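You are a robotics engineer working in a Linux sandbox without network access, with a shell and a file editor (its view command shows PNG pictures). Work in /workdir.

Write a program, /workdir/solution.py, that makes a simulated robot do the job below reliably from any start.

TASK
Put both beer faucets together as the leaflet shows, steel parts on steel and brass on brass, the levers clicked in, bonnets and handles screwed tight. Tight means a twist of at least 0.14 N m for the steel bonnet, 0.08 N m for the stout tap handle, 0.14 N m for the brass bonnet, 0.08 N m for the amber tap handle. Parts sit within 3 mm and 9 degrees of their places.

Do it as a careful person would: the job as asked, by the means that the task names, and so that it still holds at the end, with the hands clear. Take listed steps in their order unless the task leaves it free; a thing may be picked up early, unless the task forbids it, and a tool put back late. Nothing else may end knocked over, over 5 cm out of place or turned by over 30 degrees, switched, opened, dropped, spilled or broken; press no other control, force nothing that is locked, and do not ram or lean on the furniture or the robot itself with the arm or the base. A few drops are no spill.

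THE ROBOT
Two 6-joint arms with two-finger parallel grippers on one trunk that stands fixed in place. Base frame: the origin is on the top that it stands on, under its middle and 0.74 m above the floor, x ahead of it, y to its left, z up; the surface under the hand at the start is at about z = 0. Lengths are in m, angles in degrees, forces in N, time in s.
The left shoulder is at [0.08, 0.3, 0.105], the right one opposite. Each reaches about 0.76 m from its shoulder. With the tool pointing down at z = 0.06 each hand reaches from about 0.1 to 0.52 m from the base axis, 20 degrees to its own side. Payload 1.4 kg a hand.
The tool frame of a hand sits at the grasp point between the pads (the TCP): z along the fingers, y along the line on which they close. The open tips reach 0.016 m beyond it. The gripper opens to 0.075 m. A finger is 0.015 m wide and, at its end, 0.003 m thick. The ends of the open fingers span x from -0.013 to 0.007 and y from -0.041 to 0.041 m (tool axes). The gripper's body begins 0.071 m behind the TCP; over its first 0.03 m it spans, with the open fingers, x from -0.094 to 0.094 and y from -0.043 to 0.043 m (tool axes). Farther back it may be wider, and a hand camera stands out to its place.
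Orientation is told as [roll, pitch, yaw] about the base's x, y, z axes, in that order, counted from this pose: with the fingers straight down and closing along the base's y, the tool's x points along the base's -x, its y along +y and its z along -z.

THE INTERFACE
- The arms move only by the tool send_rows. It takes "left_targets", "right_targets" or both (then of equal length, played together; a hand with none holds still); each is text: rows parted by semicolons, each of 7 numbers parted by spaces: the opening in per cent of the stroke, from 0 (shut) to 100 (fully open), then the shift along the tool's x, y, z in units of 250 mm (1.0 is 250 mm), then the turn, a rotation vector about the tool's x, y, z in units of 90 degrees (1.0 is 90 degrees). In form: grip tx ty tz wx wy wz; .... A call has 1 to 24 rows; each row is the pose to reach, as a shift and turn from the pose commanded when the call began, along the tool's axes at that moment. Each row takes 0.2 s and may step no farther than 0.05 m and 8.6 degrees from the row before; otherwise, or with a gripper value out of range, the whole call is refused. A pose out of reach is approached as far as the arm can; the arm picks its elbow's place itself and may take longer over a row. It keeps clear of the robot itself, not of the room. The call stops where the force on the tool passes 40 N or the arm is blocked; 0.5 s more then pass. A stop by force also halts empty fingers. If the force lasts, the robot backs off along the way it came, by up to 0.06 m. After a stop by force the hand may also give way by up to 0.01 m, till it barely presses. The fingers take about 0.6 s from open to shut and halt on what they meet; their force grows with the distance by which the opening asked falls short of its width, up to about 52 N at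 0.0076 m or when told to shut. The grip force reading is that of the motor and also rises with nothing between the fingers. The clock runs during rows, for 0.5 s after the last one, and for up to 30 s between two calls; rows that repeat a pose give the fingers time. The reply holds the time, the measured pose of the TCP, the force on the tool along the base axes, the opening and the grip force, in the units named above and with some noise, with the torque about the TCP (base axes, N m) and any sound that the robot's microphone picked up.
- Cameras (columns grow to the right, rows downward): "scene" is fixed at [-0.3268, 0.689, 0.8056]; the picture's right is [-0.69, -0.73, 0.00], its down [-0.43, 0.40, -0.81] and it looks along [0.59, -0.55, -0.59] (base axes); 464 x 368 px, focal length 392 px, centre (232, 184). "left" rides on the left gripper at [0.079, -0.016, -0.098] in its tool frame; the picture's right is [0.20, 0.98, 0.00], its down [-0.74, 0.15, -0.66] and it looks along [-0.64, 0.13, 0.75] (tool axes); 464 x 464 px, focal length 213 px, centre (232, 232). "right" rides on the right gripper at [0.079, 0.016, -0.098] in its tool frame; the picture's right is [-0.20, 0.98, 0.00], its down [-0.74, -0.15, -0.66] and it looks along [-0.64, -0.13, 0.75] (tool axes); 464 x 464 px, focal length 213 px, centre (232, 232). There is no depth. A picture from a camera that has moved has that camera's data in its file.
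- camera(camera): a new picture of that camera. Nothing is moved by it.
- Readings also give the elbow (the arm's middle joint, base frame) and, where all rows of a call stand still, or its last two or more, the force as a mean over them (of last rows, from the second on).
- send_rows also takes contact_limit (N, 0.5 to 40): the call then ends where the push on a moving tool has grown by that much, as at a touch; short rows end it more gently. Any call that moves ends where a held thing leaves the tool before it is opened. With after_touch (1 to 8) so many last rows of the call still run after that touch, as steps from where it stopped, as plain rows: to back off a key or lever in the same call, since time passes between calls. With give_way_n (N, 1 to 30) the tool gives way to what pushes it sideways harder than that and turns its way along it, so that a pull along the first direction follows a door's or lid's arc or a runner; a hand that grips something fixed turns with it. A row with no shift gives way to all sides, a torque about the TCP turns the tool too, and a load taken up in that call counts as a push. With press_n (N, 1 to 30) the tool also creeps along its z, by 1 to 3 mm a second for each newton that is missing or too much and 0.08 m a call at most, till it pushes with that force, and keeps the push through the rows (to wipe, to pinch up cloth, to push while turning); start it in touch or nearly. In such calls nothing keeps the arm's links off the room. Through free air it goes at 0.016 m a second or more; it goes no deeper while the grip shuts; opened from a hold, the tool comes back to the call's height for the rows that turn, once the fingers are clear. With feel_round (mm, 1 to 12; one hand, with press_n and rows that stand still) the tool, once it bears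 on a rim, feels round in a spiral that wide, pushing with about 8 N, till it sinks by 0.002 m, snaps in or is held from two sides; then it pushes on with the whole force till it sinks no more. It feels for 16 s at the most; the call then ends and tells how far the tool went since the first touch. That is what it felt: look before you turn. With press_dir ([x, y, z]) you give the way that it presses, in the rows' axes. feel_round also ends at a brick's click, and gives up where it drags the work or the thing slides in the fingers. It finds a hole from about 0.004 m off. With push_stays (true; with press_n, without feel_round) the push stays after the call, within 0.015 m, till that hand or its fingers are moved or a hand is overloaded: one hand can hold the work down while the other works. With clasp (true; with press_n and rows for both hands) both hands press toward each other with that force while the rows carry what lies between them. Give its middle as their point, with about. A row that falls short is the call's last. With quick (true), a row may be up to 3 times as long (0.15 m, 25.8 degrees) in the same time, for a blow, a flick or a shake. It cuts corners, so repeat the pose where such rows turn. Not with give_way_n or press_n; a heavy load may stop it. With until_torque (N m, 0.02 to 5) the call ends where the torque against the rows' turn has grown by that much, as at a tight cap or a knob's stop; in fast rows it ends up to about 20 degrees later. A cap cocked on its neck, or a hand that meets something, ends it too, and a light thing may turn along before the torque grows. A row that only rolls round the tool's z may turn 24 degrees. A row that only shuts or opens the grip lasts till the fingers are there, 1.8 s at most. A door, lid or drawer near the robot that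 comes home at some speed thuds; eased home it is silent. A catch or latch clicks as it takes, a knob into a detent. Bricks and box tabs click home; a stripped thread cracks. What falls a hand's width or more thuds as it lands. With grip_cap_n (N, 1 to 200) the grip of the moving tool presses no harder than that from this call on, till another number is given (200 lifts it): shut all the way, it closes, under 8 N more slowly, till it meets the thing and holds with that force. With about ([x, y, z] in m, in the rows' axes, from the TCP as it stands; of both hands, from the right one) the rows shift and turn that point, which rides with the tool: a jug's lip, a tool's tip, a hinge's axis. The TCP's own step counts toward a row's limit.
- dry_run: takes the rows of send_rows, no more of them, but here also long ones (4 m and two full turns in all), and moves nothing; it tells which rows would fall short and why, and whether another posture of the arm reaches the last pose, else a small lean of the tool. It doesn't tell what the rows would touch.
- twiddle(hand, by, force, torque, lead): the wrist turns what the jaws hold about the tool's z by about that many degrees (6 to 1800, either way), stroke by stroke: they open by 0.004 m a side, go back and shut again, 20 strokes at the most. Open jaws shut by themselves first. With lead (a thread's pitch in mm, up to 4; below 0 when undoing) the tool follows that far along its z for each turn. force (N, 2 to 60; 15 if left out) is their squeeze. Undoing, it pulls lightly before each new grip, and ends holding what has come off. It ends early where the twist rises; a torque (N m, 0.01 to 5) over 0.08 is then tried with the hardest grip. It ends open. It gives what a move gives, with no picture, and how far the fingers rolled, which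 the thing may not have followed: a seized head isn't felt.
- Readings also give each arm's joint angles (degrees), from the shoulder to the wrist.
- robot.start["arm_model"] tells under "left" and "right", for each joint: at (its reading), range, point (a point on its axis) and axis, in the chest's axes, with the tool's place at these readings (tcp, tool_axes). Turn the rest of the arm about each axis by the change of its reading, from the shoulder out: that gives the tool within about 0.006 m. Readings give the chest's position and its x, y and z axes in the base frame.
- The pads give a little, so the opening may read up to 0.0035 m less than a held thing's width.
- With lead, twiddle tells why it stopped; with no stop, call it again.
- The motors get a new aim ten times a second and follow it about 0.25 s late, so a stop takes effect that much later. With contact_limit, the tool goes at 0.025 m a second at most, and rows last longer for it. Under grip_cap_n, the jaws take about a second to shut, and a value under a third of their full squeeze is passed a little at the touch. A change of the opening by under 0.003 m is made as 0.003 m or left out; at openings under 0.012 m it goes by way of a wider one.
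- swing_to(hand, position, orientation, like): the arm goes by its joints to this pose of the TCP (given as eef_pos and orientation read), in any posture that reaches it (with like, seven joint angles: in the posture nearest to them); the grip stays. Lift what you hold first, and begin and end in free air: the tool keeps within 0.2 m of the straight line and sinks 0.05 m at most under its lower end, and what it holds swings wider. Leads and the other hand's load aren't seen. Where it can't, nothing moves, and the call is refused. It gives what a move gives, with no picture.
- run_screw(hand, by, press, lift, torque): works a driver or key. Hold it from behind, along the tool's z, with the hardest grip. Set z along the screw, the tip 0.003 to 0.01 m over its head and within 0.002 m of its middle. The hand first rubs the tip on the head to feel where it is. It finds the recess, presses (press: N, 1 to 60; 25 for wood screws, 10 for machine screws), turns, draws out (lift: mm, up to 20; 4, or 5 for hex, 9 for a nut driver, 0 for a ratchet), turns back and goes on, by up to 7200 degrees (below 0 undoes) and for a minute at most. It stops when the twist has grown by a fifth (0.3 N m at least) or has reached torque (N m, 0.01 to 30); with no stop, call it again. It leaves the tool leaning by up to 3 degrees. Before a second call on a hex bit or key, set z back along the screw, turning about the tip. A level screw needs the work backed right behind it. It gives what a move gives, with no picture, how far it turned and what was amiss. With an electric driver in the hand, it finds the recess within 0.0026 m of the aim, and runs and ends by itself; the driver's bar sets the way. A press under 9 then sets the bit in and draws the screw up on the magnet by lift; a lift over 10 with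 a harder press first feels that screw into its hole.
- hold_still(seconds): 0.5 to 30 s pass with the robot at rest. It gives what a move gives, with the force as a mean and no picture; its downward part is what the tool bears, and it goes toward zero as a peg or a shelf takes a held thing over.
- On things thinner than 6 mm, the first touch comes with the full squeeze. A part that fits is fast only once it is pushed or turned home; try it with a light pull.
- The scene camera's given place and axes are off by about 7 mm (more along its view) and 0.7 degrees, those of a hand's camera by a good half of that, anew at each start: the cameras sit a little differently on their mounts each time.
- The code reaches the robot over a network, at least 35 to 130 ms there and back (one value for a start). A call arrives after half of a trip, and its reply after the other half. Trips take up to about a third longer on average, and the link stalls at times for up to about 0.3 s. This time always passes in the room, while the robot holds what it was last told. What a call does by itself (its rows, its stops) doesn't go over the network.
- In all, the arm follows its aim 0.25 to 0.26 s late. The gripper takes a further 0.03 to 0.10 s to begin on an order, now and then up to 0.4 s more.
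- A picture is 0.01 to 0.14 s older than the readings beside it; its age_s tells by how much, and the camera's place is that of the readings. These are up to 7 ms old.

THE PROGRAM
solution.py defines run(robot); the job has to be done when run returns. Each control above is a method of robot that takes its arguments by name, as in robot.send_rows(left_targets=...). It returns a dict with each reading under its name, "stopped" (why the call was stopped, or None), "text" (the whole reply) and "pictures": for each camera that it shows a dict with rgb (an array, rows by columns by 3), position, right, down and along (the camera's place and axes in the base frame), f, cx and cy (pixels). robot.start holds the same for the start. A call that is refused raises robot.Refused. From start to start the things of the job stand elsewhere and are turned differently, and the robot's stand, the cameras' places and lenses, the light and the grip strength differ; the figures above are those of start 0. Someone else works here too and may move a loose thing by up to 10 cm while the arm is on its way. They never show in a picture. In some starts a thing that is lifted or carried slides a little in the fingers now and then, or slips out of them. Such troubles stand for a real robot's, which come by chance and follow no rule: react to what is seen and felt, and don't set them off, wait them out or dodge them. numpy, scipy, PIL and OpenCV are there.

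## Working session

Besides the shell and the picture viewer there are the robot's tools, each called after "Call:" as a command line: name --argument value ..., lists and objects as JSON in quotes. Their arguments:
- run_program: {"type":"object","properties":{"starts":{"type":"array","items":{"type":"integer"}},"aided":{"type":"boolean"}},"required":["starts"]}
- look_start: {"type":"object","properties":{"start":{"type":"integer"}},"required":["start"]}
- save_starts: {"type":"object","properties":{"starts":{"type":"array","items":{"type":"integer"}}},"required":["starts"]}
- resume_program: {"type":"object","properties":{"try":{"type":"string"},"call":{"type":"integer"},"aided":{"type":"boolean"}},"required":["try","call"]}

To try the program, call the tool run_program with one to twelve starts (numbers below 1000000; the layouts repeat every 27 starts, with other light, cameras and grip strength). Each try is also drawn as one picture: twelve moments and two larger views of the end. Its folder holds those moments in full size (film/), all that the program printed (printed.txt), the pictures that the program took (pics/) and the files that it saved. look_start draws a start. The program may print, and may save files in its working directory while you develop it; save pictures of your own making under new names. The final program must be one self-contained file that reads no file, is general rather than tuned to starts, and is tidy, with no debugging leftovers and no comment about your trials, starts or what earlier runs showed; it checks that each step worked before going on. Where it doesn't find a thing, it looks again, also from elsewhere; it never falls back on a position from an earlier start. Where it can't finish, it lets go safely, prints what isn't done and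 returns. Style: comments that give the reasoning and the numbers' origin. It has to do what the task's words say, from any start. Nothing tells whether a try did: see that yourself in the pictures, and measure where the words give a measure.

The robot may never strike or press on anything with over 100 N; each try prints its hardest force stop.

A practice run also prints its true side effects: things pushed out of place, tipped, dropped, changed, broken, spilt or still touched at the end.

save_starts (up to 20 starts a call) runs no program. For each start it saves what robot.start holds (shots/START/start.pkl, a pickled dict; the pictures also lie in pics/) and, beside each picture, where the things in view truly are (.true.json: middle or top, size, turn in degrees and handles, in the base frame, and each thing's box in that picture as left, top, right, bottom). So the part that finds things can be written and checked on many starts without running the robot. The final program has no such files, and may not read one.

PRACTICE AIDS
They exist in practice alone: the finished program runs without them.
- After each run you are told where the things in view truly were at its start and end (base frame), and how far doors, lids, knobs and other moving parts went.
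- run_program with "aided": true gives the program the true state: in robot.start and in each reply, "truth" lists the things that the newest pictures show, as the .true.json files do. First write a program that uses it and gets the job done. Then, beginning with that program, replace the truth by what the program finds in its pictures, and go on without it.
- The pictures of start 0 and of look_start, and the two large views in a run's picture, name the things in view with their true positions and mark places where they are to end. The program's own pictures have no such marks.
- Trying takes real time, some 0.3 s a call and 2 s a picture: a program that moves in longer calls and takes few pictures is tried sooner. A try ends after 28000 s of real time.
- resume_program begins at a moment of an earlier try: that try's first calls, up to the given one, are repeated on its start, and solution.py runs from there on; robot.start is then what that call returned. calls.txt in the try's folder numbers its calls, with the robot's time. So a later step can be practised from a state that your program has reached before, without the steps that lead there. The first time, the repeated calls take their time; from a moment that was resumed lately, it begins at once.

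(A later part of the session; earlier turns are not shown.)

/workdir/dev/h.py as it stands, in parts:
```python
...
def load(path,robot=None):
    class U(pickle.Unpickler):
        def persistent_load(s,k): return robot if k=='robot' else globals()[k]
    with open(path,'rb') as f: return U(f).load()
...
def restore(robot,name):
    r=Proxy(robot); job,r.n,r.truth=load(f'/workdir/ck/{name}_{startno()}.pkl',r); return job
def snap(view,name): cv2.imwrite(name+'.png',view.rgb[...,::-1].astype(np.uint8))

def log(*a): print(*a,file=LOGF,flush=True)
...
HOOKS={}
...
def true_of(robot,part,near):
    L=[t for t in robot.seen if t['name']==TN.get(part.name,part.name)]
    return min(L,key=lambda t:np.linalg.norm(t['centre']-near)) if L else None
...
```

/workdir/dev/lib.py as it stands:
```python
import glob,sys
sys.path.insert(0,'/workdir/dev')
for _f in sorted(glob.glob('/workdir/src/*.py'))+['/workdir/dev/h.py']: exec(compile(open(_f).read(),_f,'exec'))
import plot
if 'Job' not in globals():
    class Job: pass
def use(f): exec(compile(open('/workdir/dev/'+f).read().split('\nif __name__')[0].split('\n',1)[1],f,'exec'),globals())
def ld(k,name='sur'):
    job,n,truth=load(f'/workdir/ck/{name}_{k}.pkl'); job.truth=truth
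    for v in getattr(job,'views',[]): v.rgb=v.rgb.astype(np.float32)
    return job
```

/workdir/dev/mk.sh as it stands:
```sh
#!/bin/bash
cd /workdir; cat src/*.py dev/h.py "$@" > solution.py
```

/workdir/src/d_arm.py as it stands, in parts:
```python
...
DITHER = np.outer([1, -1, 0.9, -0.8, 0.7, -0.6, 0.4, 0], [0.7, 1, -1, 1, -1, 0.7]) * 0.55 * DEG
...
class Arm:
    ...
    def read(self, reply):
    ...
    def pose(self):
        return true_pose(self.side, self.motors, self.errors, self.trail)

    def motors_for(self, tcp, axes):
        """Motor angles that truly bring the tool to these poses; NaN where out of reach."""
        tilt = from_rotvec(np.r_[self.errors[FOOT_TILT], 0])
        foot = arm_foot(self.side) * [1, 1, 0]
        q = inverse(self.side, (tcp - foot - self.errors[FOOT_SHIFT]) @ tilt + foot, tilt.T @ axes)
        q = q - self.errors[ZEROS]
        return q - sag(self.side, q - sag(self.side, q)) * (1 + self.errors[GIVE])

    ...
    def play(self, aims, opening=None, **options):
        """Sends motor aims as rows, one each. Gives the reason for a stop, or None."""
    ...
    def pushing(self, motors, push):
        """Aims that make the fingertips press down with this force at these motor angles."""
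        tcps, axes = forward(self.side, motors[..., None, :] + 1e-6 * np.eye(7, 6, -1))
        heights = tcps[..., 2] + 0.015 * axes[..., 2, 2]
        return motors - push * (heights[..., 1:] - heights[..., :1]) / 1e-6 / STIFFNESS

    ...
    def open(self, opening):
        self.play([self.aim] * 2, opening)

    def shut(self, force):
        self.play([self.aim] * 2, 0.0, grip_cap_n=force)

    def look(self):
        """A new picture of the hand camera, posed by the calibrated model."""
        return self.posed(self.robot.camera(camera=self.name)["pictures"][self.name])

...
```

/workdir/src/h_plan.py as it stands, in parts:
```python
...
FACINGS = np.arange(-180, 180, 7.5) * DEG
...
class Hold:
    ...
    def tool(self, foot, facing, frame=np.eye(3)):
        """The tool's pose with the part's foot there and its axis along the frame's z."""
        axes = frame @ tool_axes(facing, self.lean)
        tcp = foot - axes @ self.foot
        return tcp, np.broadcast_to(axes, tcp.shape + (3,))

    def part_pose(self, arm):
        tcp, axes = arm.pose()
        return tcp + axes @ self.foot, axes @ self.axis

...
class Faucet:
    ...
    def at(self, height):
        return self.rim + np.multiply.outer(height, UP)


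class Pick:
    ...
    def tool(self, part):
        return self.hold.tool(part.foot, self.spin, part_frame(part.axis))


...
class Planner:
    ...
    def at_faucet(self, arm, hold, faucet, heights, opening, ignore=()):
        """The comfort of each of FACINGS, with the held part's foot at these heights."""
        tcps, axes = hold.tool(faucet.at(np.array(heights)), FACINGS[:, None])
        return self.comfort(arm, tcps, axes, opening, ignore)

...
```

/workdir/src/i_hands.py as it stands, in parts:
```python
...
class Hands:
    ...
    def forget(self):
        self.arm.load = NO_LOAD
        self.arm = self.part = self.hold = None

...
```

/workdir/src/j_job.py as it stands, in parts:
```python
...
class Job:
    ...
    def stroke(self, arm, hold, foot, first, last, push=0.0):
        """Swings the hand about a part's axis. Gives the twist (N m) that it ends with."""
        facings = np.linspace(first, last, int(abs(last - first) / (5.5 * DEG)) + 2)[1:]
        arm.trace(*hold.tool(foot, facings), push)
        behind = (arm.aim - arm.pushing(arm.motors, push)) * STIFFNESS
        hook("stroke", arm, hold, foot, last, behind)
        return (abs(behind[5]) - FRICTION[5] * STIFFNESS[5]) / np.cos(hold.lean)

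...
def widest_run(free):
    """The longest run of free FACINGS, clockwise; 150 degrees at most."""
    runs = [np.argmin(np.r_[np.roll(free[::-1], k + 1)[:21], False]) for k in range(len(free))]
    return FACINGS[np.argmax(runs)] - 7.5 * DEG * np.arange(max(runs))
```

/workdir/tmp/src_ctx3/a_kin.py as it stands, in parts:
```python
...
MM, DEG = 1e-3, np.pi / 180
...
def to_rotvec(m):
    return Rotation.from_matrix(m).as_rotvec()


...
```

```bash
cd /workdir && cat src/a_kin.py src/c_models.py src/c_shapes.py
```

```text
import copy
import re

import cv2
import numpy as np
from scipy.optimize import least_squares
from scipy.spatial.transform import Rotation

MM, DEG = 1e-3, np.pi / 180
UP = np.array([0.0, 0.0, 1.0])


# ======================================================================================
# Geometry
# ======================================================================================

def unit(v):
    return v / np.linalg.norm(v, axis=-1, keepdims=True)


def turn(axis, angle):
    """Rotation matrices about the x (0), y (1) or z (2) axis; angle may be an array."""
    cos, sin = np.cos(angle), np.sin(angle)
    i, j = (axis + 1) % 3, (axis + 2) % 3
    m = np.zeros(np.shape(angle) + (3, 3))
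    m[..., axis, axis] = 1
    m[..., i, i] = m[..., j, j] = cos
    m[..., j, i], m[..., i, j] = sin, -sin
    return m


def from_rotvec(v):
    return Rotation.from_rotvec(v).as_matrix()


def to_rotvec(m):
    return Rotation.from_matrix(m).as_rotvec()


def heading(angle):
    """Level unit vectors at these angles from the base's x."""
    return np.stack([np.cos(angle), np.sin(angle), np.zeros(np.shape(angle))], -1)


def azimuth(v):
    return np.arctan2(v[..., 1], v[..., 0])


def wrap(angle):
    return (angle + np.pi) % (2 * np.pi) - np.pi


def level_distance(a, b):
    return np.linalg.norm((np.asarray(a) - b)[..., :2], axis=-1)


FINGERS_DOWN = np.diag([-1.0, 1.0, -1.0])


def tool_axes(facing, lean, bank=0.0):
    """Tool axes with the fingers leaning from straight down toward the azimuth `facing`.

    The hand camera trails behind; the jaws close along a level line unless banked.
    """
    return turn(2, facing) @ turn(0, bank) @ turn(1, -np.asarray(lean)) @ FINGERS_DOWN


# ======================================================================================
# Arm kinematics. Lengths and ranges are those of robot.start["arm_model"]; `side` is +1
# for the left arm and -1 for its mirror image, the right one.
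# ======================================================================================

UPPER_ARM, FOREARM, ELBOW_BEND, WRIST = 0.264, 0.2522, 13.76 * DEG, 0.074
TCP_FROM_WRIST = np.array([0.044, 0.0, 0.1662])
JOINT_MIN = np.array([-148, -88, 2, -88, 2, -118]) * DEG
JOINT_MAX = np.array([173, 118, 175, 88, 178, 118]) * DEG


def arm_foot(side):
    return np.array([0.06, 0.3 * side, 0.105])


def chain(side, q):
    """Joint places (shoulder, elbow, wrist pitch, wrist yaw), TCP and tool axes for q."""
    yaw = turn(2, -side * q[..., 0])
    shoulder = arm_foot(side) + 0.02 * yaw[..., 0]
    elbow = shoulder + UPPER_ARM * (yaw @ turn(1, q[..., 1]))[..., 2]
    pitch = elbow + FOREARM * (yaw @ turn(1, q[..., 1] + q[..., 2] - ELBOW_BEND))[..., 2]
    link = yaw @ turn(1, q[..., 1] + q[..., 2] + q[..., 3])
    wrist = pitch + WRIST * link[..., 2]
    axes = link @ turn(0, -side * (q[..., 4] - np.pi / 2)) @ turn(2, -side * q[..., 5])
    return (shoulder, elbow, pitch, wrist), wrist + axes @ TCP_FROM_WRIST, axes


def forward(side, q):
    return chain(side, np.asarray(q))[1:]


def inverse(side, tcp, axes):
    """Joint angles for tool poses (elbow up); NaN where the arm is too short."""
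    wrist = tcp - axes @ TCP_FROM_WRIST - arm_foot(side)
    yaw = azimuth(wrist)
    local = turn(2, -yaw) @ axes
    sway = np.arcsin(np.clip(-local[..., 1, 2], -1, 1))
    pitch = np.arctan2(local[..., 0, 2], local[..., 2, 2]) % (2 * np.pi)
    rest = turn(0, -sway) @ turn(1, -pitch) @ local
    roll = np.arctan2(rest[..., 1, 0], rest[..., 0, 0])
    out = np.hypot(wrist[..., 0], wrist[..., 1]) - 0.02 - WRIST * np.sin(pitch)
    up = wrist[..., 2] - WRIST * np.cos(pitch)
    cos = (out**2 + up**2 - UPPER_ARM**2 - FOREARM**2) / (2 * UPPER_ARM * FOREARM)
    bend = np.arccos(np.where(abs(cos) <= 1, cos, np.nan))
    shoulder = np.arctan2(out, up) - np.arctan2(FOREARM * np.sin(bend),
                                                UPPER_ARM + FOREARM * np.cos(bend))
    elbow = bend + ELBOW_BEND
    return np.stack([-side * yaw, shoulder, elbow, pitch - shoulder - elbow,
                     np.pi / 2 - side * sway, -side * roll], -1)


def joint_room(q):
    """How far the nearest joint is from its end; negative where q can't be reached."""
    return np.nan_to_num(np.minimum(q - JOINT_MIN, JOINT_MAX - q).min(-1), nan=-1.0)


# The links give under their own weight beyond the motors' encoders. Link masses (kg) are
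# rough; the give per N m of each joint is scaled to them by camera measurement.
LINK_MASS = (1.4, 1.0, 0.45, 0.9)
JOINT_GIVE = np.array([0.0, 0.045, 0.11, 0.48, 1.0, 0.0]) * DEG


def sag(side, q):
    """Angles by which gravity turns the links beyond their motors."""
    joints, _, axes = chain(side, q)
    yaw = turn(2, -side * q[..., 0])
    sway_axis = -side * (yaw @ turn(1, q[..., 1] + q[..., 2] + q[..., 3]))[..., 0]
    masses = [(a + b) / 2 for a, b in zip(joints, joints[1:])] + [joints[3] + 0.06 * axes[..., 2]]
    torque = np.zeros(q.shape)
    for j, axis in enumerate([yaw[..., 1]] * 3 + [sway_axis]):
        moment = sum(kg * (at - joints[j]) for kg, at in zip(LINK_MASS[j:], masses[j:]))
        torque[..., j + 1] = 9.81 * (moment[..., 0] * axis[..., 1] - moment[..., 1] * axis[..., 0])
    return JOINT_GIVE * torque


def camera_mount(side, error=np.zeros(6)):
    """A hand camera's place and axes (right, down, along) in the tool frame.

    `error` is its shift and turn from the nominal mount that the interface states.
    """
    along = unit(np.array([-0.643, 0.1332 * side, 0.7541]))
    right = unit(np.array([along[1], -along[0], 0.0]))
    axes = np.stack([right, np.cross(along, right), along], 1)
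    return np.array([0.0786, -0.0163 * side, -0.098]) + error[:3], from_rotvec(error[3:]) @ axes


def corners(low, high):
    return np.array([[x, y, z] for x in (low[0], high[0]) for y in (low[1], high[1])
                     for z in (low[2], high[2])])


def ray_hits_box(eye, points, low, high):
    """Whether the box lies between the eye and each point."""
    way = points - eye
    way = np.where(abs(way) < 1e-9, 1e-9, way)
    a, b = (np.asarray(low) - eye) / way, (np.asarray(high) - eye) / way
    enter, leave = np.minimum(a, b).max(-1), np.maximum(a, b).min(-1)
    return (enter < leave) & (enter < 1) & (leave > 0)


# ======================================================================================
# The gripper as its own camera sees it. Finger points are (x, distance out from the pad,
# z) in the tool frame, triangulated from pictures at several openings.
# ======================================================================================

FINGER_BACK = [((5.67, 3.25, 12.08), (5.64, 6.89, -8.13), (0, 1, 0), 8),
               ((5.82, 8.43, -14.56), (5.91, 22.1, -47.37), (0, 1, 0), 14),
               ((5.57, 0.6, 14.7), (5.57, 1.8, 14.7), (0, 0, 1), 1)]
FINGER_PAD = [((-9.0, -0.2, 10.57), (-34.54, 1.15, -17.33), (-1, -1, 0), 12),
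              ((3.5, 0.15, 15.05), (-6.5, 0.06, 14.44), (0, -1, 1), 3)]
FINGER_PIECES = [
    np.array([(x, y, z) for x, z, thick in [(6, 15, 3), (-7, 15, 3), (6, -11, 7.5), (-29, -11, 7.5)]
              for y in (-0.3, thick)]) * MM,
    np.array([(x, y, z) for x, z, thick in [(6, -11, 7.5), (-29, -11, 7.5), (7, -54, 26),
                                            (8, -70, 26), (-60, -33, 10), (-94, -50, 14),
                                            (-94, -70, 26)] for y in (0.5, thick)]) * MM]
GRIPPER_BODY = corners((-0.094, -0.052, -0.16), (0.004, 0.052, -0.066))


def on_finger(points, finger, opening):
    return np.asarray(points) * [1, finger, 1] + [0, finger * opening / 2, 0]


def finger_edges(opening):
    """The outlines of open fingers, dark against whatever lies behind them."""
    parts = []
    for finger in (-1, 1):
        for a, b, outward, count in FINGER_BACK + FINGER_PAD:
            a, b = on_finger(np.array([a, b]) * MM, finger, opening)
            parts.append(Edges.line(a, b, np.array(outward) * [1, finger, 1], 1,
                                    np.linalg.norm(b - a) / count))
    return Edges.join(parts)


def gripper_mask(view, mount, opening, margin=3):
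    mask = np.zeros(view.rgb.shape[:2], np.uint8)
    pieces = [on_finger(piece, finger, opening) for piece in FINGER_PIECES for finger in (-1, 1)]
    for piece in pieces + [GRIPPER_BODY]:
        outline = cv2.convexHull((16 * view.pixels(piece, mount)).astype(np.int32))
        cv2.fillConvexPoly(mask, outline, 1, shift=4)
    return cv2.dilate(mask, cv2.getStructuringElement(cv2.MORPH_ELLIPSE, (2 * margin + 1,) * 2))


# ======================================================================================
# The faucet stand, in its own frame: origin under the middle of its plate, x from the
# spouts to the back, y toward the steel faucet. Measured from calibrated pictures.
# ======================================================================================

PLATE = np.array([(-97.2, -134.5, 0.0), (97.2, 134.5, 4.0)]) * MM
PLATE_NEAR_EDGE = 3.2 * MM  # its sides mirror the mat, so a near edge shows at this height
TRAY, TRAY_ROUND = np.array([(-87.8, -105.1, 4.2), (8.3, 105.1, 14.5)]) * MM, 2.3 * MM
TOWER, TOWER_ROUND = np.array([(12.9, -109.5, 4.2), (81.7, 109.5, 122.1)]) * MM, 4.9 * MM
LABEL_MIDDLE, LABEL_HALF = np.array([47.3, 60.0, 122.8]) * MM, np.array([10.0, 32.0]) * MM
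NECK_RIM = np.array([-42.5, 60.0, 130.9]) * MM
FAUCET_BOXES = np.array([[(-84, -14, 78), (15, 14, 110)], [(-88, -9, 45), (-68, 9, 90)],
                         [(-4, -19, 74), (15, 19, 114)]]) * MM


def box_outline(eye, box, rounding, skip):
    """The outline of a dark box with rounded edges. `skip` names edges by their way out."""
    low, high = box[0] + rounding, box[1] - rounding
    parts = []
    for along in np.eye(3)[high - low > 0.03]:
        for signs in ((-1, -1), (-1, 1), (1, -1), (1, 1)):
            out = np.insert(signs, along.argmax(), 0)
            corner = np.where(out > 0, high, low)
            to_eye = (eye - corner) * (1 - along)
            across = unit(np.cross(along, to_eye))
            normal = np.sign(across @ out) * across + rounding * to_eye / (to_eye @ to_eye)
            if (normal * out + along).min() > 0.05 and not skip(out):
                start = corner + rounding * normal
                parts.append(Edges.line(start + 6 * MM * along,
                                        start + (high - low - 6 * MM) * along, normal, 1, 7 * MM))
    return parts


def stand_edges(eye):
    """The edges of the stand that show clearly from a point in its frame."""
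    # Where tray and tower meet, dark lies on dark and the edge is unsure.
    parts = box_outline(eye, TRAY, TRAY_ROUND, lambda out: out[0] > 0)
    parts += box_outline(eye, TOWER, TOWER_ROUND, lambda out: out[2] < 0)
    for across, along in (np.eye(3)[:2], np.eye(3)[1::-1]):
        for out in (-across, across):
            middle = out * PLATE[1]
            middle[2] = PLATE_NEAR_EDGE if (eye - middle) @ out > 0 else PLATE[1, 2]
            reach = along * (PLATE[1] - 8 * MM)
            parts.append(Edges.line(middle - reach, middle + reach, out, 0, 7 * MM))
            for side in (-1, 1) if eye[2] > 0.15 else ():
                middle = LABEL_MIDDLE * [1, side, 1] + out * (LABEL_HALF @ across[:2])
                reach = along * (LABEL_HALF @ along[:2] - 2 * MM)
                parts.append(Edges.line(middle - reach, middle + reach, out, -1))
    edges = Edges.join(parts)
    hidden = ray_hits_box(eye, edges.points, TOWER[0] + 4 * MM, TOWER[1] - 4 * MM)
    neck = np.array([(-57, -15, 100), (-27, 15, 133)]) * MM
    for side in (-1, 1):
        for low, high in [*FAUCET_BOXES, neck] + np.array([0, side * NECK_RIM[1], 0]):
            hidden |= ray_hits_box(eye, edges.points, low, high)
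    return edges[~hidden]


# ======================================================================================
# Obstacles
# ======================================================================================

class Solid:
    """A box (3 half sizes) or a cylinder about its z (radius, half length), maybe padded."""

    def __init__(self, middle, half, axes=np.eye(3), pad=0.0):
        self.middle, self.half = np.asarray(middle, float), np.asarray(half, float)
        self.axes, self.pad = axes, pad

    @staticmethod
    def box(low, high):
        return Solid((np.asarray(low) + high) / 2, (np.asarray(high) - low) / 2)

    @staticmethod
    def rod(a, b, radius):
        a, b = np.asarray(a, float), np.asarray(b, float)
        return Solid((a + b) / 2, (radius, np.linalg.norm(b - a) / 2), axes_about(b - a))

    def moved(self, place, axes):
        return Solid(axes @ self.middle + place, self.half, axes @ self.axes, self.pad)

    def hull(self, margin=0.0):
        half = self.half + self.pad + margin
        if len(half) == 3:
            return corners(-half, half) @ self.axes.T + self.middle
        rim = half[0] * heading(np.arange(0, 360, 30) * DEG)
        return np.r_[rim - half[1] * UP, rim + half[1] * UP] @ self.axes.T + self.middle

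    def distance(self, points):
        local = abs((points - self.middle) @ self.axes)
        if len(self.half) == 2:
            local = np.stack([np.hypot(local[..., 0], local[..., 1]), local[..., 2]], -1)
        beyond = local - self.half
        return (np.sqrt((np.maximum(beyond, 0)**2).sum(-1)) + np.minimum(beyond.max(-1), 0)
                - self.pad)


def axes_about(direction):
    """Some right-handed axes whose z is the given direction."""
    z = unit(np.asarray(direction, float))
    x = unit(np.cross(UP if abs(z[2]) < 0.9 else [0.0, 1.0, 0.0], z))
    return np.stack([x, np.cross(z, x), z], 1)


def stand_solids():
    solids = [Solid.box(*PLATE), Solid.box(*TRAY), Solid.box(*TOWER)]
    for side in (-1, 1):
        solids += [Solid.box(*box) for box in FAUCET_BOXES + [0, side * NECK_RIM[1], 0]]
        rim = NECK_RIM * [1, side, 1]
        solids.append(Solid.rod(rim - 0.03 * UP, rim, 12 * MM))
    return solids


# The mast between the arms: its foot, its leaning pole and the room under its head.
MAST = [Solid.rod((0, 0, 0), (0, 0, 0.05), 0.051), Solid.rod((0, 0, 0), (0, 0, 0.09), 0.043),
        Solid.rod((0, 0, 0.07), (-0.2, 0, 0.55), 0.033), Solid.rod((0, 0, 0.07), (-0.1, 0, 0.65), 0.033)]


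def foot_solids(middle):
    """An arm's plate, its base motor and the room that its shoulder sweeps."""
    return [Solid(middle, (0.037, 0.101, 0.003)), Solid.rod(middle, middle + 0.07 * UP, 0.039),
            Solid.rod(middle + 0.06 * UP, middle + 0.14 * UP, 0.06)]


def hand_balls(side, opening):
    """Balls (x, y, z, radius in the tool frame) that cover the gripper and its camera."""
    finger = [(x, 1.5, 13.3, 1.7) for x in (4.3, 0.8, -2.7, -6)]
    finger += [(x, 2, 8, 2.2) for x in (3.8, -4, -10.5)] + [(x, 2.5, 1, 3) for x in (3, -6, -16)]
    finger += [(x, 3.5, -9, 4) for x in (2, -11, -24)] + [(x, 6, -22, 6.5) for x in (0, -18, -38)]
    finger += [(x, 9, -37, 10) for x in (-3, -28, -55)]
    finger += [(x, 13, -57, 14) for x in (-6, -32, -58, -82)]
    finger = np.array(finger) * MM
    balls = [np.c_[on_finger(finger[:, :3], sign, opening), finger[:, 3]] for sign in (-1, 1)]
    body = [(x, y, -84, 20) for x in (-10, -44, -78) for y in (-34, 0, 34)]
    body += [(-44, 0, z, 36) for z in (-115, -145)]
    body += [(87, -18 * side, -107, 24), (55, -12 * side, -128, 15), (20, -6 * side, -146, 15)]
    return np.concatenate(balls + [np.array(body) * MM])


def link_balls(side, q):
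    """Places and radii of balls that cover the upper arm, the forearm and the wrist."""
    (shoulder, elbow, pitch, wrist), _, _ = chain(side, q)
    yaw = turn(2, -side * q[..., 0])
    forearm = (yaw @ turn(1, q[..., 1] + q[..., 2]))[..., 2]
    motor_side = -(yaw @ turn(1, q[..., 1] + q[..., 2] + q[..., 3]))[..., 0]
    places = [shoulder + share * (elbow - shoulder) for share in (0.3, 0.5, 0.7, 1.0)]
    places += [pitch - back * forearm for back in (0.21, 0.15, 0.1, 0.05, 0.0)]
    places += [wrist, wrist + 0.057 * motor_side]
    return np.stack(places, -2), np.array([45, 45, 45, 60, 58, 42, 42, 42, 48, 50, 43]) * MM


# ======================================================================================
# The parts are all turned on a lathe. A shape is its profile: (height, radius) corners in
# mm from the end that goes down, measured from close pictures.
# ======================================================================================

class Shape:
    def __init__(self, profile, creases=()):
        self.profile = np.array(profile, float) * MM
        self.creases = np.array(creases, float).reshape(-1, 2) * MM  # circles on the top face
        self.length, self.radius = self.profile.max(0)

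    def radius_at(self, height):
        return np.interp(height, *self.profile.T)

    def covers(self, points, margin=0.0):
        """Whether points in the shape's frame lie inside it."""
        return ((np.hypot(points[..., 0], points[..., 1]) < self.radius_at(points[..., 2]) + margin)
                & (points[..., 2] > -margin) & (points[..., 2] < self.length + margin))

    def edges(self, eye, spacing):
        """The outline, and the creases in view, seen from a point in the shape's frame."""
        off_axis, toward = np.hypot(eye[0], eye[1]) + 1e-9, azimuth(eye)
        heights, radii = self.profile.T
        slopes = np.diff(radii) / np.diff(heights)
        # Each band between two corners faces the eye within this angle to either side.
        facing = np.arccos(np.clip((radii[1:] + slopes * (eye[2] - heights[1:])) / off_axis, -1, 1))
        facing = np.r_[np.pi * (eye[2] < 0), facing, np.pi * (eye[2] > self.length)]
        parts = []

        def arc(height, radius, low, high):
            count = round((high - low) * radius / spacing)
            angles = low + (high - low) * (np.arange(count) + 0.5) / max(count, 1)
            out = heading(toward + np.r_[angles, -angles])
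            parts.append(Edges(radius * out + height * UP, np.cross(UP, out), out))

        for k, (height, radius) in enumerate(self.profile):
            if k in (0, len(slopes)) or slopes[k] < slopes[k - 1]:
                arc(height, radius, *sorted(facing[k:k + 2]))
            if k < len(slopes) and 0 < facing[k + 1] < np.pi:
                for out in heading(toward + np.array([-1, 1]) * facing[k + 1]):
                    a, b = radii[k:k + 2, None] * out + heights[k:k + 2, None] * UP
                    if np.linalg.norm(b - a) > spacing / 2:
                        parts.append(Edges.line(a, b, out, 0, spacing))
        edges = Edges.join(parts)
        # Where the profile narrows again, the part hides some of its own outline.
        way = unit(eye - edges.points)[:, None] * np.arange(2, 30, 2)[:, None] * MM
        parts = [edges[~self.covers(edges.points[:, None] + way, -0.2 * MM).any(1)]]
        for height, radius in self.creases if eye[2] > self.length else ():
            arc(height, radius, 0, np.pi)
        return Edges.join(parts)

    def horizon(self, eye, up, spacing):
        """The outline that a mirroring part shows: its lower sides only mirror the mat."""
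        if up[2] > 0.9:
            out = heading(np.linspace(0, 2 * np.pi, round(2 * np.pi * self.radius / spacing))[1:])
            return Edges((self.radius - 0.4 * MM) * out + (self.length - 0.4 * MM) * UP,
                         np.cross(UP, out), out)
        heights = np.linspace(0, self.length, round(self.length / spacing) + 2)
        radii = self.radius_at(heights)
        around = heading(azimuth(up) + np.linspace(-np.pi, np.pi, 49))
        points = radii[:, None, None] * around + heights[:, None, None] * UP
        normals = unit(around - np.gradient(radii, heights)[:, None, None] * UP)
        to_eye = unit(eye - points)
        facing = (normals * to_eye).sum(-1)
        rise = 2 * facing * (normals @ up) - to_eye @ up  # of the mirrored ray
        rows, columns = np.nonzero((rise[:, 1:] * rise[:, :-1] < 0) & (facing[:, 1:] > 0.15))
        share = rise[rows, columns] / (rise[rows, columns] - rise[rows, columns + 1])
        step = points[rows, columns + 1] - points[rows, columns]
        meridian = np.cross(normals[rows, columns], unit(step))
        parts = [Edges(points[rows, columns] + share[:, None] * step, meridian,
                       unit(step) * np.sign(rise[rows, columns])[:, None])]
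        for end, out in ((0, -UP), (-1, UP)):
            lit = (rise[end] > 0.3) & (facing[end] > 0.15) & (np.arange(49) % 3 == 0)
            parts.append(Edges(points[end, lit], np.cross(UP, around[lit]), out))
        return Edges.join(parts)


def ring(height, radius, chamfer, creases):
    return Shape([(0, radius - chamfer), (chamfer, radius), (height - chamfer, radius),
                  (height, radius - chamfer)], creases)


def ball(middle, radius, first, last):
    return [(middle - radius * np.cos(angle), radius * np.sin(angle))
            for angle in np.linspace(first, last, 8) * DEG]


SEAT = ring(9.0, 8.3, 0.8, [(7.3, 4.4)])
CUP = ring(11.0, 8.3, 0.8, [(9.5, 5.1)])
COLLAR = ring(14.0, 8.5, 0.8, [(13.0, 5.1)])
BONNET = ring(17.0, 15.5, 1.2, [(17.0, 5.8)])
LEVER = Shape([(0, 2.85), (6.8, 3.4), *ball(13.8, 7.75, 38, 132), (20.1, 4.6), (47.5, 4.6),
               (48, 4.35), (60.2, 4.35), (60.8, 3.7)])
HANDLE = Shape([(0, 7.8), (15, 7.8), (15.5, 8.75), (55, 11.65), (75, 13.05), (88, 13.85),
                (94, 13.95), (98, 12.9), (101.5, 10.3), (104, 5.5)])
```

```bash
cd /workdir && ls runs/036_start0 runs/036_start0/film; cat dev/x1.py | head -40; tail -5 runs/036_start0/calls.txt | cut -c1-200
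```

```text
runs/036_start0:
0706_hold.pkl
0706_hold.png
0710_over.pkl
0710_over.png
0717_done.png
0737_hold.pkl
0737_hold.png
0741_over.pkl
0741_over.png
0754_done.png
0774_hold.pkl
0774_hold.png
0778_over.pkl
0778_over.png
calls.txt
ck10.pkl
ck9.pkl
film
film.png
log.txt
pics
printed.txt
solution.py

runs/036_start0/film:
00_0s.png
01_39s.png
02_96s.png
03_140s.png
04_201s.png
05_282s.png
06_468s.png
07_646s.png
08_802s.png
09_938s.png
10_1158s.png
11_1352s.png
STIFF=np.array([80,80,80,10,10,10.])
SIGNS=np.array([0.7,1,-1,1,-1,0.7])
SMALL=0.55*DEG*np.array([1,-1,.9,-.8,.7,-.6,.4,0])[:,None]*SIGNS
def line(arm,tcp,axes,step=4*MM,opening=None,ff=True,**o):
    t0,a0=true_pose(arm.side,arm.motors,arm.errors); rv=to_rotvec(axes@a0.T)
    n=int(max(np.linalg.norm(tcp-t0)/step,np.linalg.norm(rv)/(step/MM*0.6*DEG)))+1; s=np.arange(1,n+1)[:,None]/n
    path=arm.motors_for(t0+s*(tcp-t0),from_rotvec(s*rv)@a0)
    if joint_room(path).min()<0: raise Trouble('line out of reach')
    sg=np.sign(path[-1]-arm.motors)*(abs(path[-1]-arm.motors)>0.12*DEG)
    return arm.play(path+ff*sg*FRICTION,opening,**o)
def settle(arm,tcp,axes,tol=0.6*MM,tries=4):
    g=arm.motors_for(tcp,axes); bias=np.zeros(6)
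    for k in range(tries):
        e=arm.pose()[0]-tcp
        if np.linalg.norm(e)<tol: break
        if k: bias-=0.6*(arm.motors-g)
        arm.play(g+bias+SMALL*(-1)**k)
    return (arm.pose()[0]-tcp)/MM,k
def push_aim(arm,q,force,point):
    return q+jacobian(arm.side,q,point)[:3].T@force/STIFF
def grip(arm,opening,cap=None):
    o={} if cap is None else dict(grip_cap_n=cap)
    arm.play([arm.aim]*2,opening,**o); return arm.width/MM,arm.reply[arm.name+'_grip_force']
def held_pose(arm):
    t,a=arm.pose(); return t+a@arm.hold[0],a@arm.hold[1]
def sound(arm):
    return {k:v for k,v in arm.reply.items() if not k.startswith(('left_','right_','chest')) and k not in('text','time','pictures','truth','stopped') and 'allow' not in k}
def tr(job,name,near):
    L=[t for t in job.robot.seen if t['name']==name and np.linalg.norm(np.array(t['centre'])[:2]-near[:2])<0.03]
    return [(t['centre'],t['tilt'],t['yaw']) for t in L]
def choose(job,arm,tcp_of,leans,opening,ignore=(),load=None,banks=(0,)):
    F,L=[g.ravel() for g in np.meshgrid(np.arange(-180,180,7.5)*DEG,np.array(leans)*DEG)]
    A=tool_axes(F,L); T=tcp_of(A); m=arm.motors_for(T,A); m2=arm.motors_for(T+0.02*UP,A)
    c=np.minimum(job.room.clearance(arm,m,opening,load,ignore),job.room.clearance(arm,m2,opening,load,ignore))
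    score=np.minimum(joint_room(m),joint_room(m2)).clip(-1,0.3)+20*c.clip(-1,0.003)-0.15*abs(m[:,4]-np.pi/2)-0.05*abs(m[:,5]); score=np.nan_to_num(score,nan=-99)
    k=np.argmax(score); return A[k],T[k],F[k],c[k]
def pick_ring(job,arm,key,shape,guess,lean,height,cap=25):
    V=close_views(job,arm,guess+shape.length/2*UP)
    (pl,_),f=fit_shape(shape,V,guess*[1,1,0],np.eye(3),[5*MM,5*MM,0.5*MM,1e-4,1e-4],(10,7,5,3,2,1.5)); print('ring',pl/MM,'share %.2f'%f.share)
    for k,v in enumerate(V): overlay(v,shape,pl,np.eye(3),f'{key}_see{k}')
781 1343.1 s send_rows
782 1345.3 s send_rows
783 1347.5 s send_rows
784 1349.8 s send_rows
785 1351.6 s send_rows
```

View /workdir/start0/pics/000_scene.png

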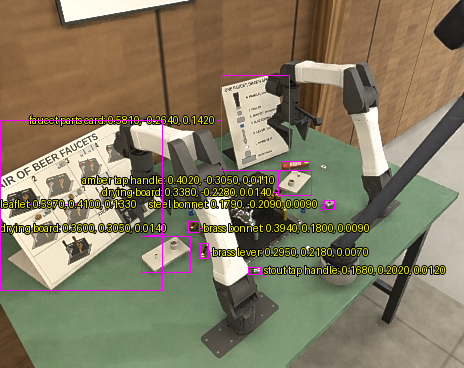

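```bash
cd /workdir && cat > dev/x2.py <<'EOT'
def tru(job,arm,part,tag):
    v=arm.look(); r=job.scene.robot; snap(v,f'{r.n:04d}_{tag}')
    t=true_of(r,part,job.faucets[0].at(0.08))
    log('   TRUE',tag,t and {k:t[k] for k in t if k not in('box','name')})
def h_stroke(arm,hold,foot,last,behind):
    t,a=arm.pose(); want=hold.tool(foot,last)[1]; lag=to_rotvec(a@want.T)
    log('   stroke to %.0f'%(last/DEG),'behind',behind,'lag',lag/DEG,'foot',(hold.part_pose(arm)[0]-foot)/MM,'tq',arm.reply[arm.name+'_torque'],arm.heard[-1])
HOOKS.update(stroke=h_stroke)
def run(robot):
    job=restore(robot,'handle'); h=job.hands; arm,hold,part=h.arm,h.hold,h.part; f=job.faucets[0]; facing=job.facing
    foot=f.at(30*MM)
    comfort=job.planner.at_faucet(arm,hold,f,[24*MM,34*MM],h.width+10*MM,[part.name]); log('facing',facing/DEG,'lean',hold.lean/DEG,hold.foot/MM); log(FACINGS[comfort>0.1]/DEG)
    F=widest_run(comfort>0.12); log(F/DEG)
    for push in (2,4):
        arm.play(arm.pushing(arm.motors_for(*hold.tool(foot,facing)),push)+DITHER); log('push',push,(hold.part_pose(arm)[0]-f.rim)/MM)
    tru(job,arm,part,'a')
    job.stroke(arm,hold,foot,facing,F[-1],2); tru(job,arm,part,'b')
    opening=h.width+12*MM
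    arm.play([arm.motors_for(*hold.tool(foot,F[-1]))]*2,opening); tru(job,arm,part,'c')
    h.forget()
    for k in range(12):
        job.stroke(arm,hold,foot,F[-1],F[0]); arm.shut(20); log('width',arm.width/MM)
        mid=(F[0]+F[-1])/2
        job.stroke(arm,hold,foot,F[0],mid,1.5)
        tw=job.stroke(arm,hold,foot,mid,F[-1],1.5); log(k,'twist',tw)
        arm.play([arm.motors_for(*hold.tool(foot,F[-1]))]*2,opening); tru(job,arm,part,'s')
EOT
dev/mk.sh dev/x2.py
```

```text
(no output)
```

Call:
resume_program --try "036_start0" --call 785 --aided true

```text
start 0: the program ran to its end; ended at 1515 s after 79 calls; force stops 0; side effects: none; picture: runs/037_start0/film.png
truly, at the start (base frame, m): bearing cup middle [0.45, 0.145, 0.006], turned -171.0 degrees; lever seat middle [0.326, -0.376, 0.005], turned -149.0 degrees; steel lever middle [0.339, -0.099, 0.009], turned -74.0 degrees; steel bonnet middle [0.179, -0.209, 0.009], turned 149.0 degrees; stout tap handle middle [0.168, 0.202, 0.012], turned -19.0 degrees; brass lever middle [0.295, 0.218, 0.007], turned -65.0 degrees; brass bonnet middle [0.394, 0.18, 0.009], turned -73.0 degrees; amber tap handle middle [0.402, -0.305, 0.011], turned -30.0 degrees; drying board middle [0.36, 0.305, 0.014], turned -90.0 degrees; drying board middle [0.338, -0.228, 0.014], turned -76.0 degrees; faucet parts card middle [0.581, -0.264, 0.142], turned -99.0 degrees; leaflet middle [0.597, 0.41, 0.133], turned -77.0 degrees
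truly, at the end (base frame, m): steel collar middle [0.236, 0.11, 0.147], turned -124.0 degrees; steel bonnet middle [0.235, 0.11, 0.132], turned 166.0 degrees; stout tap handle middle [0.236, 0.111, 0.206], turned 79.0 degrees; amber tap handle middle [0.402, -0.305, 0.011], turned -30.0 degrees; drying board middle [0.338, -0.228, 0.014], turned -76.0 degrees; drying board middle [0.36, 0.305, 0.014], turned -90.0 degrees; faucet parts card middle [0.581, -0.264, 0.142], turned -99.0 degrees
```

```bash
cd /workdir && cut -c1-230 runs/037_start0/log.txt
```

```text
facing -29.999999999999996 lean 61.05541665633295 [50.5  -0.   38.17]
[-97.5 -90.  -82.5 -75.  -67.5 -60.  -52.5 -45.  -37.5 -30.  -22.5 -15.   -7.5   0.    7.5]
[  7.5   0.   -7.5 -15.  -22.5 -30.  -37.5 -45.  -52.5 -60.  -67.5 -75.  -82.5 -90.  -97.5]
push 2 [-0.04  2.21 26.67]
push 4 [-0.06  3.13 25.86]
   TRUE a {'centre': [0.237, 0.111, 0.211], 'size': [0.028, 0.028, 0.104], 'yaw': -40.0, 'tilt': 1, 'foot_top_z': [0.158, 0.263]}
   stroke to -97 behind [-0.27  0.24 -0.92  0.15 -0.19 -0.04] lag [ 0.7 -0.2  0.1] foot [ 2.33  1.56 -3.53] tq [0.07, -0.07, 0.05] 
   TRUE b {'centre': [0.237, 0.11, 0.21], 'size': [0.028, 0.028, 0.104], 'yaw': -108.0, 'tilt': 1, 'foot_top_z': [0.158, 0.263]}
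   TRUE c {'centre': [0.237, 0.11, 0.21], 'size': [0.028, 0.028, 0.104], 'yaw': -108.0, 'tilt': 1, 'foot_top_z': [0.158, 0.263]}
   stroke to 7 behind [ 0.24  0.67 -0.65  0.09  0.03  0.09] lag [ 0.11 -0.18 -0.01] foot [0.74 0.36 0.46] tq [-0.04, 0.05, -0.04] 
width 24.7
   stroke to -45 behind [-0.47 -0.12  0.49 -0.09 -0.11 -0.12] lag [-0.22  0.17  0.28] foot [-1.22  0.48 -0.05] tq [0.08, 0.03, 0.06] 
   stroke to -97 behind [-0.28  0.74 -0.95  0.08  0.03 -0.08] lag [-0.43  0.4  -0.09] foot [-1.83 -1.51  0.13] tq [-0.07, 0.03, -0.06] 
0 twist 0.083081389440825
   TRUE s {'centre': [0.235, 0.109, 0.21], 'size': [0.028, 0.028, 0.104], 'yaw': 148.0, 'tilt': 0, 'foot_top_z': [0.158, 0.262]}
   stroke to 7 behind [ 0.16  0.53 -0.7   0.09  0.04  0.06] lag [ 0.03 -0.09 -0.02] foot [ 0.33 -0.11 -0.06] tq [-0.03, 0.12, -0.08] 
width 23.900000000000002
   stroke to -45 behind [-0.41 -0.12  0.32 -0.09 -0.1  -0.12] lag [-0.16  0.25  0.23] foot [-1.43  0.51 -0.88] tq [0.03, 0.07, 0.06] 
   stroke to -97 behind [-0.18  0.44 -0.7   0.08 -0.03 -0.12] lag [-0.05  0.53  0.15] foot [-0.69 -0.38 -0.6 ] tq [-0.01, -0.01, 0.08] 
1 twist 0.1496221375791985
   TRUE s {'centre': [0.235, 0.111, 0.209], 'size': [0.028, 0.028, 0.104], 'yaw': 44.0, 'tilt': 1, 'foot_top_z': [0.157, 0.262]}
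   stroke to 7 behind [ 0.27  0.88 -1.01  0.14  0.01  0.13] lag [ 0.18 -0.27 -0.12] foot [1.05 0.65 0.1 ] tq [0.04, 0.03, -0.01] 
width 25.0
   stroke to -45 behind [-0.23 -0.13  0.34 -0.09 -0.13 -0.  ] lag [ 0.3  -0.2   0.15] foot [ 0.    1.94 -0.82] tq [0.06, 0.03, 0.1] 
   stroke to -97 behind [-0.46  0.75 -0.76  0.2  -0.08 -0.12] lag [ 0.01 -0.36  0.11] foot [ 1.84 -0.6  -0.27] tq [-0.01, -0.13, 0.07] 
2 twist 0.16302107896195608
   TRUE s {'centre': [0.236, 0.111, 0.209], 'size': [0.028, 0.028, 0.104], 'yaw': -62.0, 'tilt': 1, 'foot_top_z': [0.157, 0.261]}
   stroke to 7 behind [ 0.33  0.83 -0.97  0.14  0.07  0.12] lag [ 0.03  0.   -0.1 ] foot [ 0.39  0.08 -0.55] tq [-0.02, 0.03, -0.03] 
width 24.5
   stroke to -45 behind [ 0.22 -0.18  0.29 -0.09 -0.02 -0.01] lag [0.11 0.06 0.02] foot [-0.37  1.53 -1.17] tq [0.06, 0.05, 0.12] 
   stroke to -97 behind [-0.33  0.59 -0.76  0.12 -0.08 -0.09] lag [0.09 0.02 0.03] foot [ 0.37 -0.24 -0.86] tq [-0.03, -0.05, 0.03] 
3 twist 0.09490333723947339
   TRUE s {'centre': [0.236, 0.11, 0.208], 'size': [0.028, 0.028, 0.104], 'yaw': -166.0, 'tilt': 0, 'foot_top_z': [0.156, 0.261]}
   stroke to 7 behind [ 0.08  0.16 -0.44  0.04  0.02  0.04] lag [ 0.39 -0.13 -0.02] foot [ 0.46  0.16 -0.14] tq [-0.01, 0.09, 0.0] 
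width 25.2
   stroke to -45 behind [-0.29 -0.15  0.32 -0.12 -0.06 -0.09] lag [0.05 0.35 0.06] foot [-1.96  0.96 -1.63] tq [0.06, 0.09, 0.06] 
   stroke to -97 behind [-0.18  0.19 -0.63  0.03 -0.05 -0.03] lag [ 0.05  0.46 -0.04] foot [-0.74 -0.04 -1.13] tq [0.04, -0.01, 0.03] 
4 twist -0.024513306415681602
   TRUE s {'centre': [0.235, 0.11, 0.208], 'size': [0.028, 0.028, 0.104], 'yaw': 90.0, 'tilt': 0, 'foot_top_z': [0.156, 0.26]}
   stroke to 7 behind [-0.02  0.23 -0.22 -0.02  0.02  0.01] lag [ 0.34 -0.14 -0.01] foot [0.05 0.49 0.66] tq [0.01, 0.02, -0.05] 
width 25.6
   stroke to -45 behind [-0.28  0.17  0.11 -0.07 -0.07 -0.07] lag [-0.15 -0.    0.04] foot [-1.32  0.76 -0.74] tq [0.02, 0.03, 0.1] 
   stroke to -97 behind [-0.55  0.55 -0.67  0.13 -0.07 -0.13] lag [0.07 0.21 0.12] foot [ 0.12 -0.41 -0.57] tq [0.04, -0.1, -0.03] 
5 twist 0.1829447112178614
   TRUE s {'centre': [0.235, 0.11, 0.208], 'size': [0.028, 0.028, 0.104], 'yaw': -15.0, 'tilt': 0, 'foot_top_z': [0.155, 0.26]}
   stroke to 7 behind [-0.04  0.58 -0.65  0.02  0.04  0.02] lag [ 0.14 -0.08 -0.07] foot [-0.37  0.48  0.14] tq [-0.01, 0.02, -0.06] 
width 24.299999999999997
   stroke to -45 behind [-0.45 -0.09  0.4  -0.11 -0.14 -0.06] lag [0.18 0.01 0.26] foot [-0.76  1.76 -0.85] tq [0.05, 0.06, 0.1] 
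   stroke to -97 behind [ 0.    0.55 -0.74  0.08 -0.04 -0.01] lag [-0.09 -0.05  0.01] foot [ 0.58  0.1  -0.55] tq [0.08, -0.05, 0.07] 
6 twist -0.07743732832387615
   TRUE s {'centre': [0.236, 0.11, 0.207], 'size': [0.028, 0.028, 0.104], 'yaw': -120.0, 'tilt': 1, 'foot_top_z': [0.155, 0.259]}
   stroke to 7 behind [ 0.01  0.76 -0.83  0.07  0.04  0.06] lag [ 0.12 -0.07 -0.13] foot [-0.25  0.39 -0.17] tq [-0.03, 0.03, -0.02] 
width 25.6
   stroke to -45 behind [-0.46  0.13  0.1  -0.06 -0.12 -0.09] lag [-0.11 -0.03  0.22] foot [-0.91  0.99 -0.82] tq [0.07, 0.03, 0.12] 
   stroke to -97 behind [-0.32  0.59 -0.73  0.12 -0.06 -0.11] lag [-0.02  0.15  0.06] foot [ 0.01 -0.56 -0.46] tq [0.05, -0.09, 0.04] 
7 twist 0.13462173347132014
   TRUE s {'centre': [0.235, 0.109, 0.207], 'size': [0.028, 0.028, 0.104], 'yaw': 135.0, 'tilt': 0, 'foot_top_z': [0.154, 0.259]}
   stroke to 7 behind [ 0.34  0.46 -0.75  0.12  0.03  0.13] lag [ 0.31 -0.15 -0.08] foot [ 1.1   0.3  -0.12] tq [0.0, -0.08, -0.01] 
width 24.799999999999997
   stroke to -45 behind [-0.11  0.05 -0.02 -0.07 -0.05 -0.06] lag [0.01 0.12 0.03] foot [-1.21  1.13 -1.81] tq [0.03, 0.05, 0.04] 
   stroke to -97 behind [-0.14  0.4  -0.86  0.09 -0.05 -0.03] lag [-0.01  0.24 -0.01] foot [-0.03 -0.12 -1.4 ] tq [0.01, -0.04, 0.07] 
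8 twist -0.0232828917566324
   TRUE s {'centre': [0.235, 0.111, 0.206], 'size': [0.028, 0.028, 0.104], 'yaw': 30.0, 'tilt': 1, 'foot_top_z': [0.154, 0.258]}
   stroke to 7 behind [ 0.05  0.61 -0.96  0.04 -0.   -0.01] lag [ 0.13 -0.28  0.15] foot [ 0.45  0.99 -0.39] tq [-0.04, -0.06, -0.03] 
width 24.099999999999998
   stroke to -45 behind [-0.12 -0.02  0.11 -0.08 -0.08 -0.07] lag [0.03 0.12 0.17] foot [-0.93  1.35 -1.57] tq [0.1, 0.01, 0.1] 
   stroke to -97 behind [-0.36  0.44 -0.65  0.09 -0.09 -0.06] lag [ 0.19  0.12 -0.04] foot [ 0.08 -0.01 -1.1 ] tq [-0.04, -0.09, 0.09] 
9 twist 0.04406027852805091
   TRUE s {'centre': [0.236, 0.111, 0.206], 'size': [0.028, 0.028, 0.104], 'yaw': -74.0, 'tilt': 1, 'foot_top_z': [0.154, 0.258]}
   stroke to 7 behind [ 0.15  0.64 -0.72  0.02  0.03 -0.01] lag [ 0.06 -0.09  0.15] foot [ 0.06  0.97 -0.08] tq [0.0, -0.02, -0.05] 
width 25.4
   stroke to -45 behind [-0.64  0.03  0.31 -0.12 -0.15 -0.18] lag [-0.2   0.4   0.62] foot [-1.64  1.4  -1.08] tq [0.01, 0.07, 0.12] 
   stroke to -97 behind [ 0.1   0.91 -1.38  0.14  0.01 -0.13] lag [-0.36  0.46  0.34] foot [-0.92 -0.42 -0.76] tq [0.08, -0.02, 0.06] 
10 twist 0.18823857347435718
   TRUE s {'centre': [0.235, 0.11, 0.206], 'size': [0.028, 0.028, 0.104], 'yaw': -177.0, 'tilt': 0, 'foot_top_z': [0.154, 0.258]}
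   stroke to 7 behind [ 0.08  0.41 -0.55  0.01  0.03 -0.03] lag [ 0.07 -0.08  0.15] foot [ 0.01  0.43 -0.16] tq [-0.03, 0.01, -0.06] 
width 25.9
   stroke to -45 behind [-0.4   0.02  0.23 -0.11 -0.12 -0.11] lag [0.03 0.24 0.29] foot [-1.61  1.5  -1.49] tq [0.08, 0.02, 0.05] 
   stroke to -97 behind [-0.22  0.61 -0.9   0.13 -0.06 -0.06] lag [-0.   -0.04  0.01] foot [ 0.52 -0.23 -1.05] tq [0.04, -0.03, 0.06] 
11 twist 0.03891191171623676
   TRUE s {'centre': [0.236, 0.111, 0.206], 'size': [0.028, 0.028, 0.104], 'yaw': 79.0, 'tilt': 1, 'foot_top_z': [0.154, 0.258]}
```

```bash
cd /workdir && ls runs/037_start0 runs/037_start0/pics | head -60; python3 - <<'EOT'
exec(open('dev/lib.py').read())
job,n,truth=load('ck/handle_0.pkl')
for k,v in truth.items():
    for t in v:
        if abs(t['centre'][0]-0.236)<0.02 : print(k,{a:b for a,b in t.items() if a not in('box','name')})
EOT
```

```text
runs/037_start0:
0788_a.png
0790_b.png
0792_c.png
0798_s.png
0804_s.png
0810_s.png
0816_s.png
0822_s.png
0828_s.png
0834_s.png
0840_s.png
0846_s.png
0852_s.png
0858_s.png
0864_s.png
calls.txt
film
film.png
log.txt
pics
printed.txt
solution.py

runs/037_start0/pics:
850_left.json
850_left.png
852_left.json
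852_left.png
854_left.json
854_left.png
860_left.json
860_left.png
867_left.json
867_left.png
873_left.json
873_left.png
879_left.json
879_left.png
885_left.json
885_left.png
891_left.json
891_left.png
897_left.json
897_left.png
904_left.json
904_left.png
910_left.json
910_left.png
916_left.json
916_left.png
922_left.json
922_left.png
928_left.json
928_left.png
bearing cup {'centre': [0.218, -0.126, 0.006], 'size': [0.017, 0.017, 0.011], 'yaw': -71.0, 'tilt': 0, 'foot_top_z': [0.0, 0.011]}
bearing cup {'centre': [0.238, 0.108, 0.187], 'size': [0.017, 0.017, 0.011], 'yaw': -179.0, 'tilt': 0, 'foot_top_z': [0.182, 0.193]}
bearing cup {'centre': [0.236, 0.11, 0.175], 'size': [0.017, 0.017, 0.011], 'yaw': -179.0, 'tilt': 0, 'foot_top_z': [0.17, 0.181]}
bearing cup {'centre': [0.236, 0.11, 0.162], 'size': [0.017, 0.017, 0.011], 'yaw': -179.0, 'tilt': 0, 'foot_top_z': [0.157, 0.168]}
bearing cup {'centre': [0.235, 0.11, 0.129], 'size': [0.017, 0.017, 0.011], 'yaw': -179.0, 'tilt': 3, 'foot_top_z': [0.123, 0.134]}
bearing cup {'centre': [0.217, -0.127, 0.05], 'size': [0.017, 0.017, 0.011], 'yaw': -71.0, 'tilt': 0, 'foot_top_z': [0.045, 0.056]}
bearing cup {'centre': [0.237, -0.012, 0.189], 'size': [0.017, 0.017, 0.011], 'yaw': -65.0, 'tilt': 1, 'foot_top_z': [0.183, 0.195]}
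bearing cup {'centre': [0.235, -0.01, 0.175], 'size': [0.017, 0.017, 0.011], 'yaw': -64.0, 'tilt': 0, 'foot_top_z': [0.17, 0.181]}
bearing cup {'centre': [0.235, -0.01, 0.161], 'size': [0.017, 0.017, 0.011], 'yaw': -64.0, 'tilt': 0, 'foot_top_z': [0.156, 0.167]}
bearing cup {'centre': [0.235, -0.01, 0.129], 'size': [0.017, 0.017, 0.011], 'yaw': -64.0, 'tilt': 1, 'foot_top_z': [0.123, 0.134]}
lever seat {'centre': [0.236, 0.108, 0.15], 'size': [0.017, 0.017, 0.009], 'yaw': -180.0, 'tilt': 1, 'foot_top_z': [0.146, 0.155]}
lever seat {'centre': [0.235, 0.11, 0.133], 'size': [0.017, 0.017, 0.009], 'yaw': -180.0, 'tilt': 1, 'foot_top_z': [0.129, 0.138]}
lever seat {'centre': [0.235, 0.11, 0.11], 'size': [0.017, 0.017, 0.009], 'yaw': -180.0, 'tilt': 0, 'foot_top_z': [0.105, 0.114]}
lever seat {'centre': [0.236, -0.011, 0.153], 'size': [0.017, 0.017, 0.009], 'yaw': -74.0, 'tilt': 1, 'foot_top_z': [0.148, 0.158]}
lever seat {'centre': [0.235, -0.011, 0.133], 'size': [0.017, 0.017, 0.009], 'yaw': -74.0, 'tilt': 1, 'foot_top_z': [0.128, 0.138]}
lever seat {'centre': [0.235, -0.01, 0.11], 'size': [0.017, 0.017, 0.009], 'yaw': -75.0, 'tilt': 0, 'foot_top_z': [0.105, 0.114]}
steel lever {'centre': [0.235, 0.11, 0.136], 'size': [0.016, 0.016, 0.061], 'yaw': -111.0, 'tilt': 0, 'foot_top_z': [0.105, 0.167]}
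steel bonnet {'centre': [0.235, 0.11, 0.132], 'size': [0.031, 0.031, 0.017], 'yaw': 166.0, 'tilt': 0, 'foot_top_z': [0.123, 0.14]}
stout tap handle {'centre': [0.237, 0.11, 0.213], 'size': [0.028, 0.028, 0.104], 'yaw': -40.0, 'tilt': 2, 'foot_top_z': [0.16, 0.266]}
brass lever {'centre': [0.235, -0.01, 0.136], 'size': [0.016, 0.016, 0.061], 'yaw': 150.0, 'tilt': 1, 'foot_top_z': [0.105, 0.167]}
brass bonnet {'centre': [0.235, -0.01, 0.132], 'size': [0.031, 0.031, 0.017], 'yaw': -110.0, 'tilt': 0, 'foot_top_z': [0.123, 0.14]}
steel collar {'centre': [0.235, 0.11, 0.147], 'size': [0.017, 0.017, 0.014], 'yaw': 1.0, 'tilt': 0, 'foot_top_z': [0.14, 0.154]}
brass collar {'centre': [0.235, -0.011, 0.147], 'size': [0.017, 0.017, 0.014], 'yaw': 71.0, 'tilt': 0, 'foot_top_z': [0.14, 0.154]}
```

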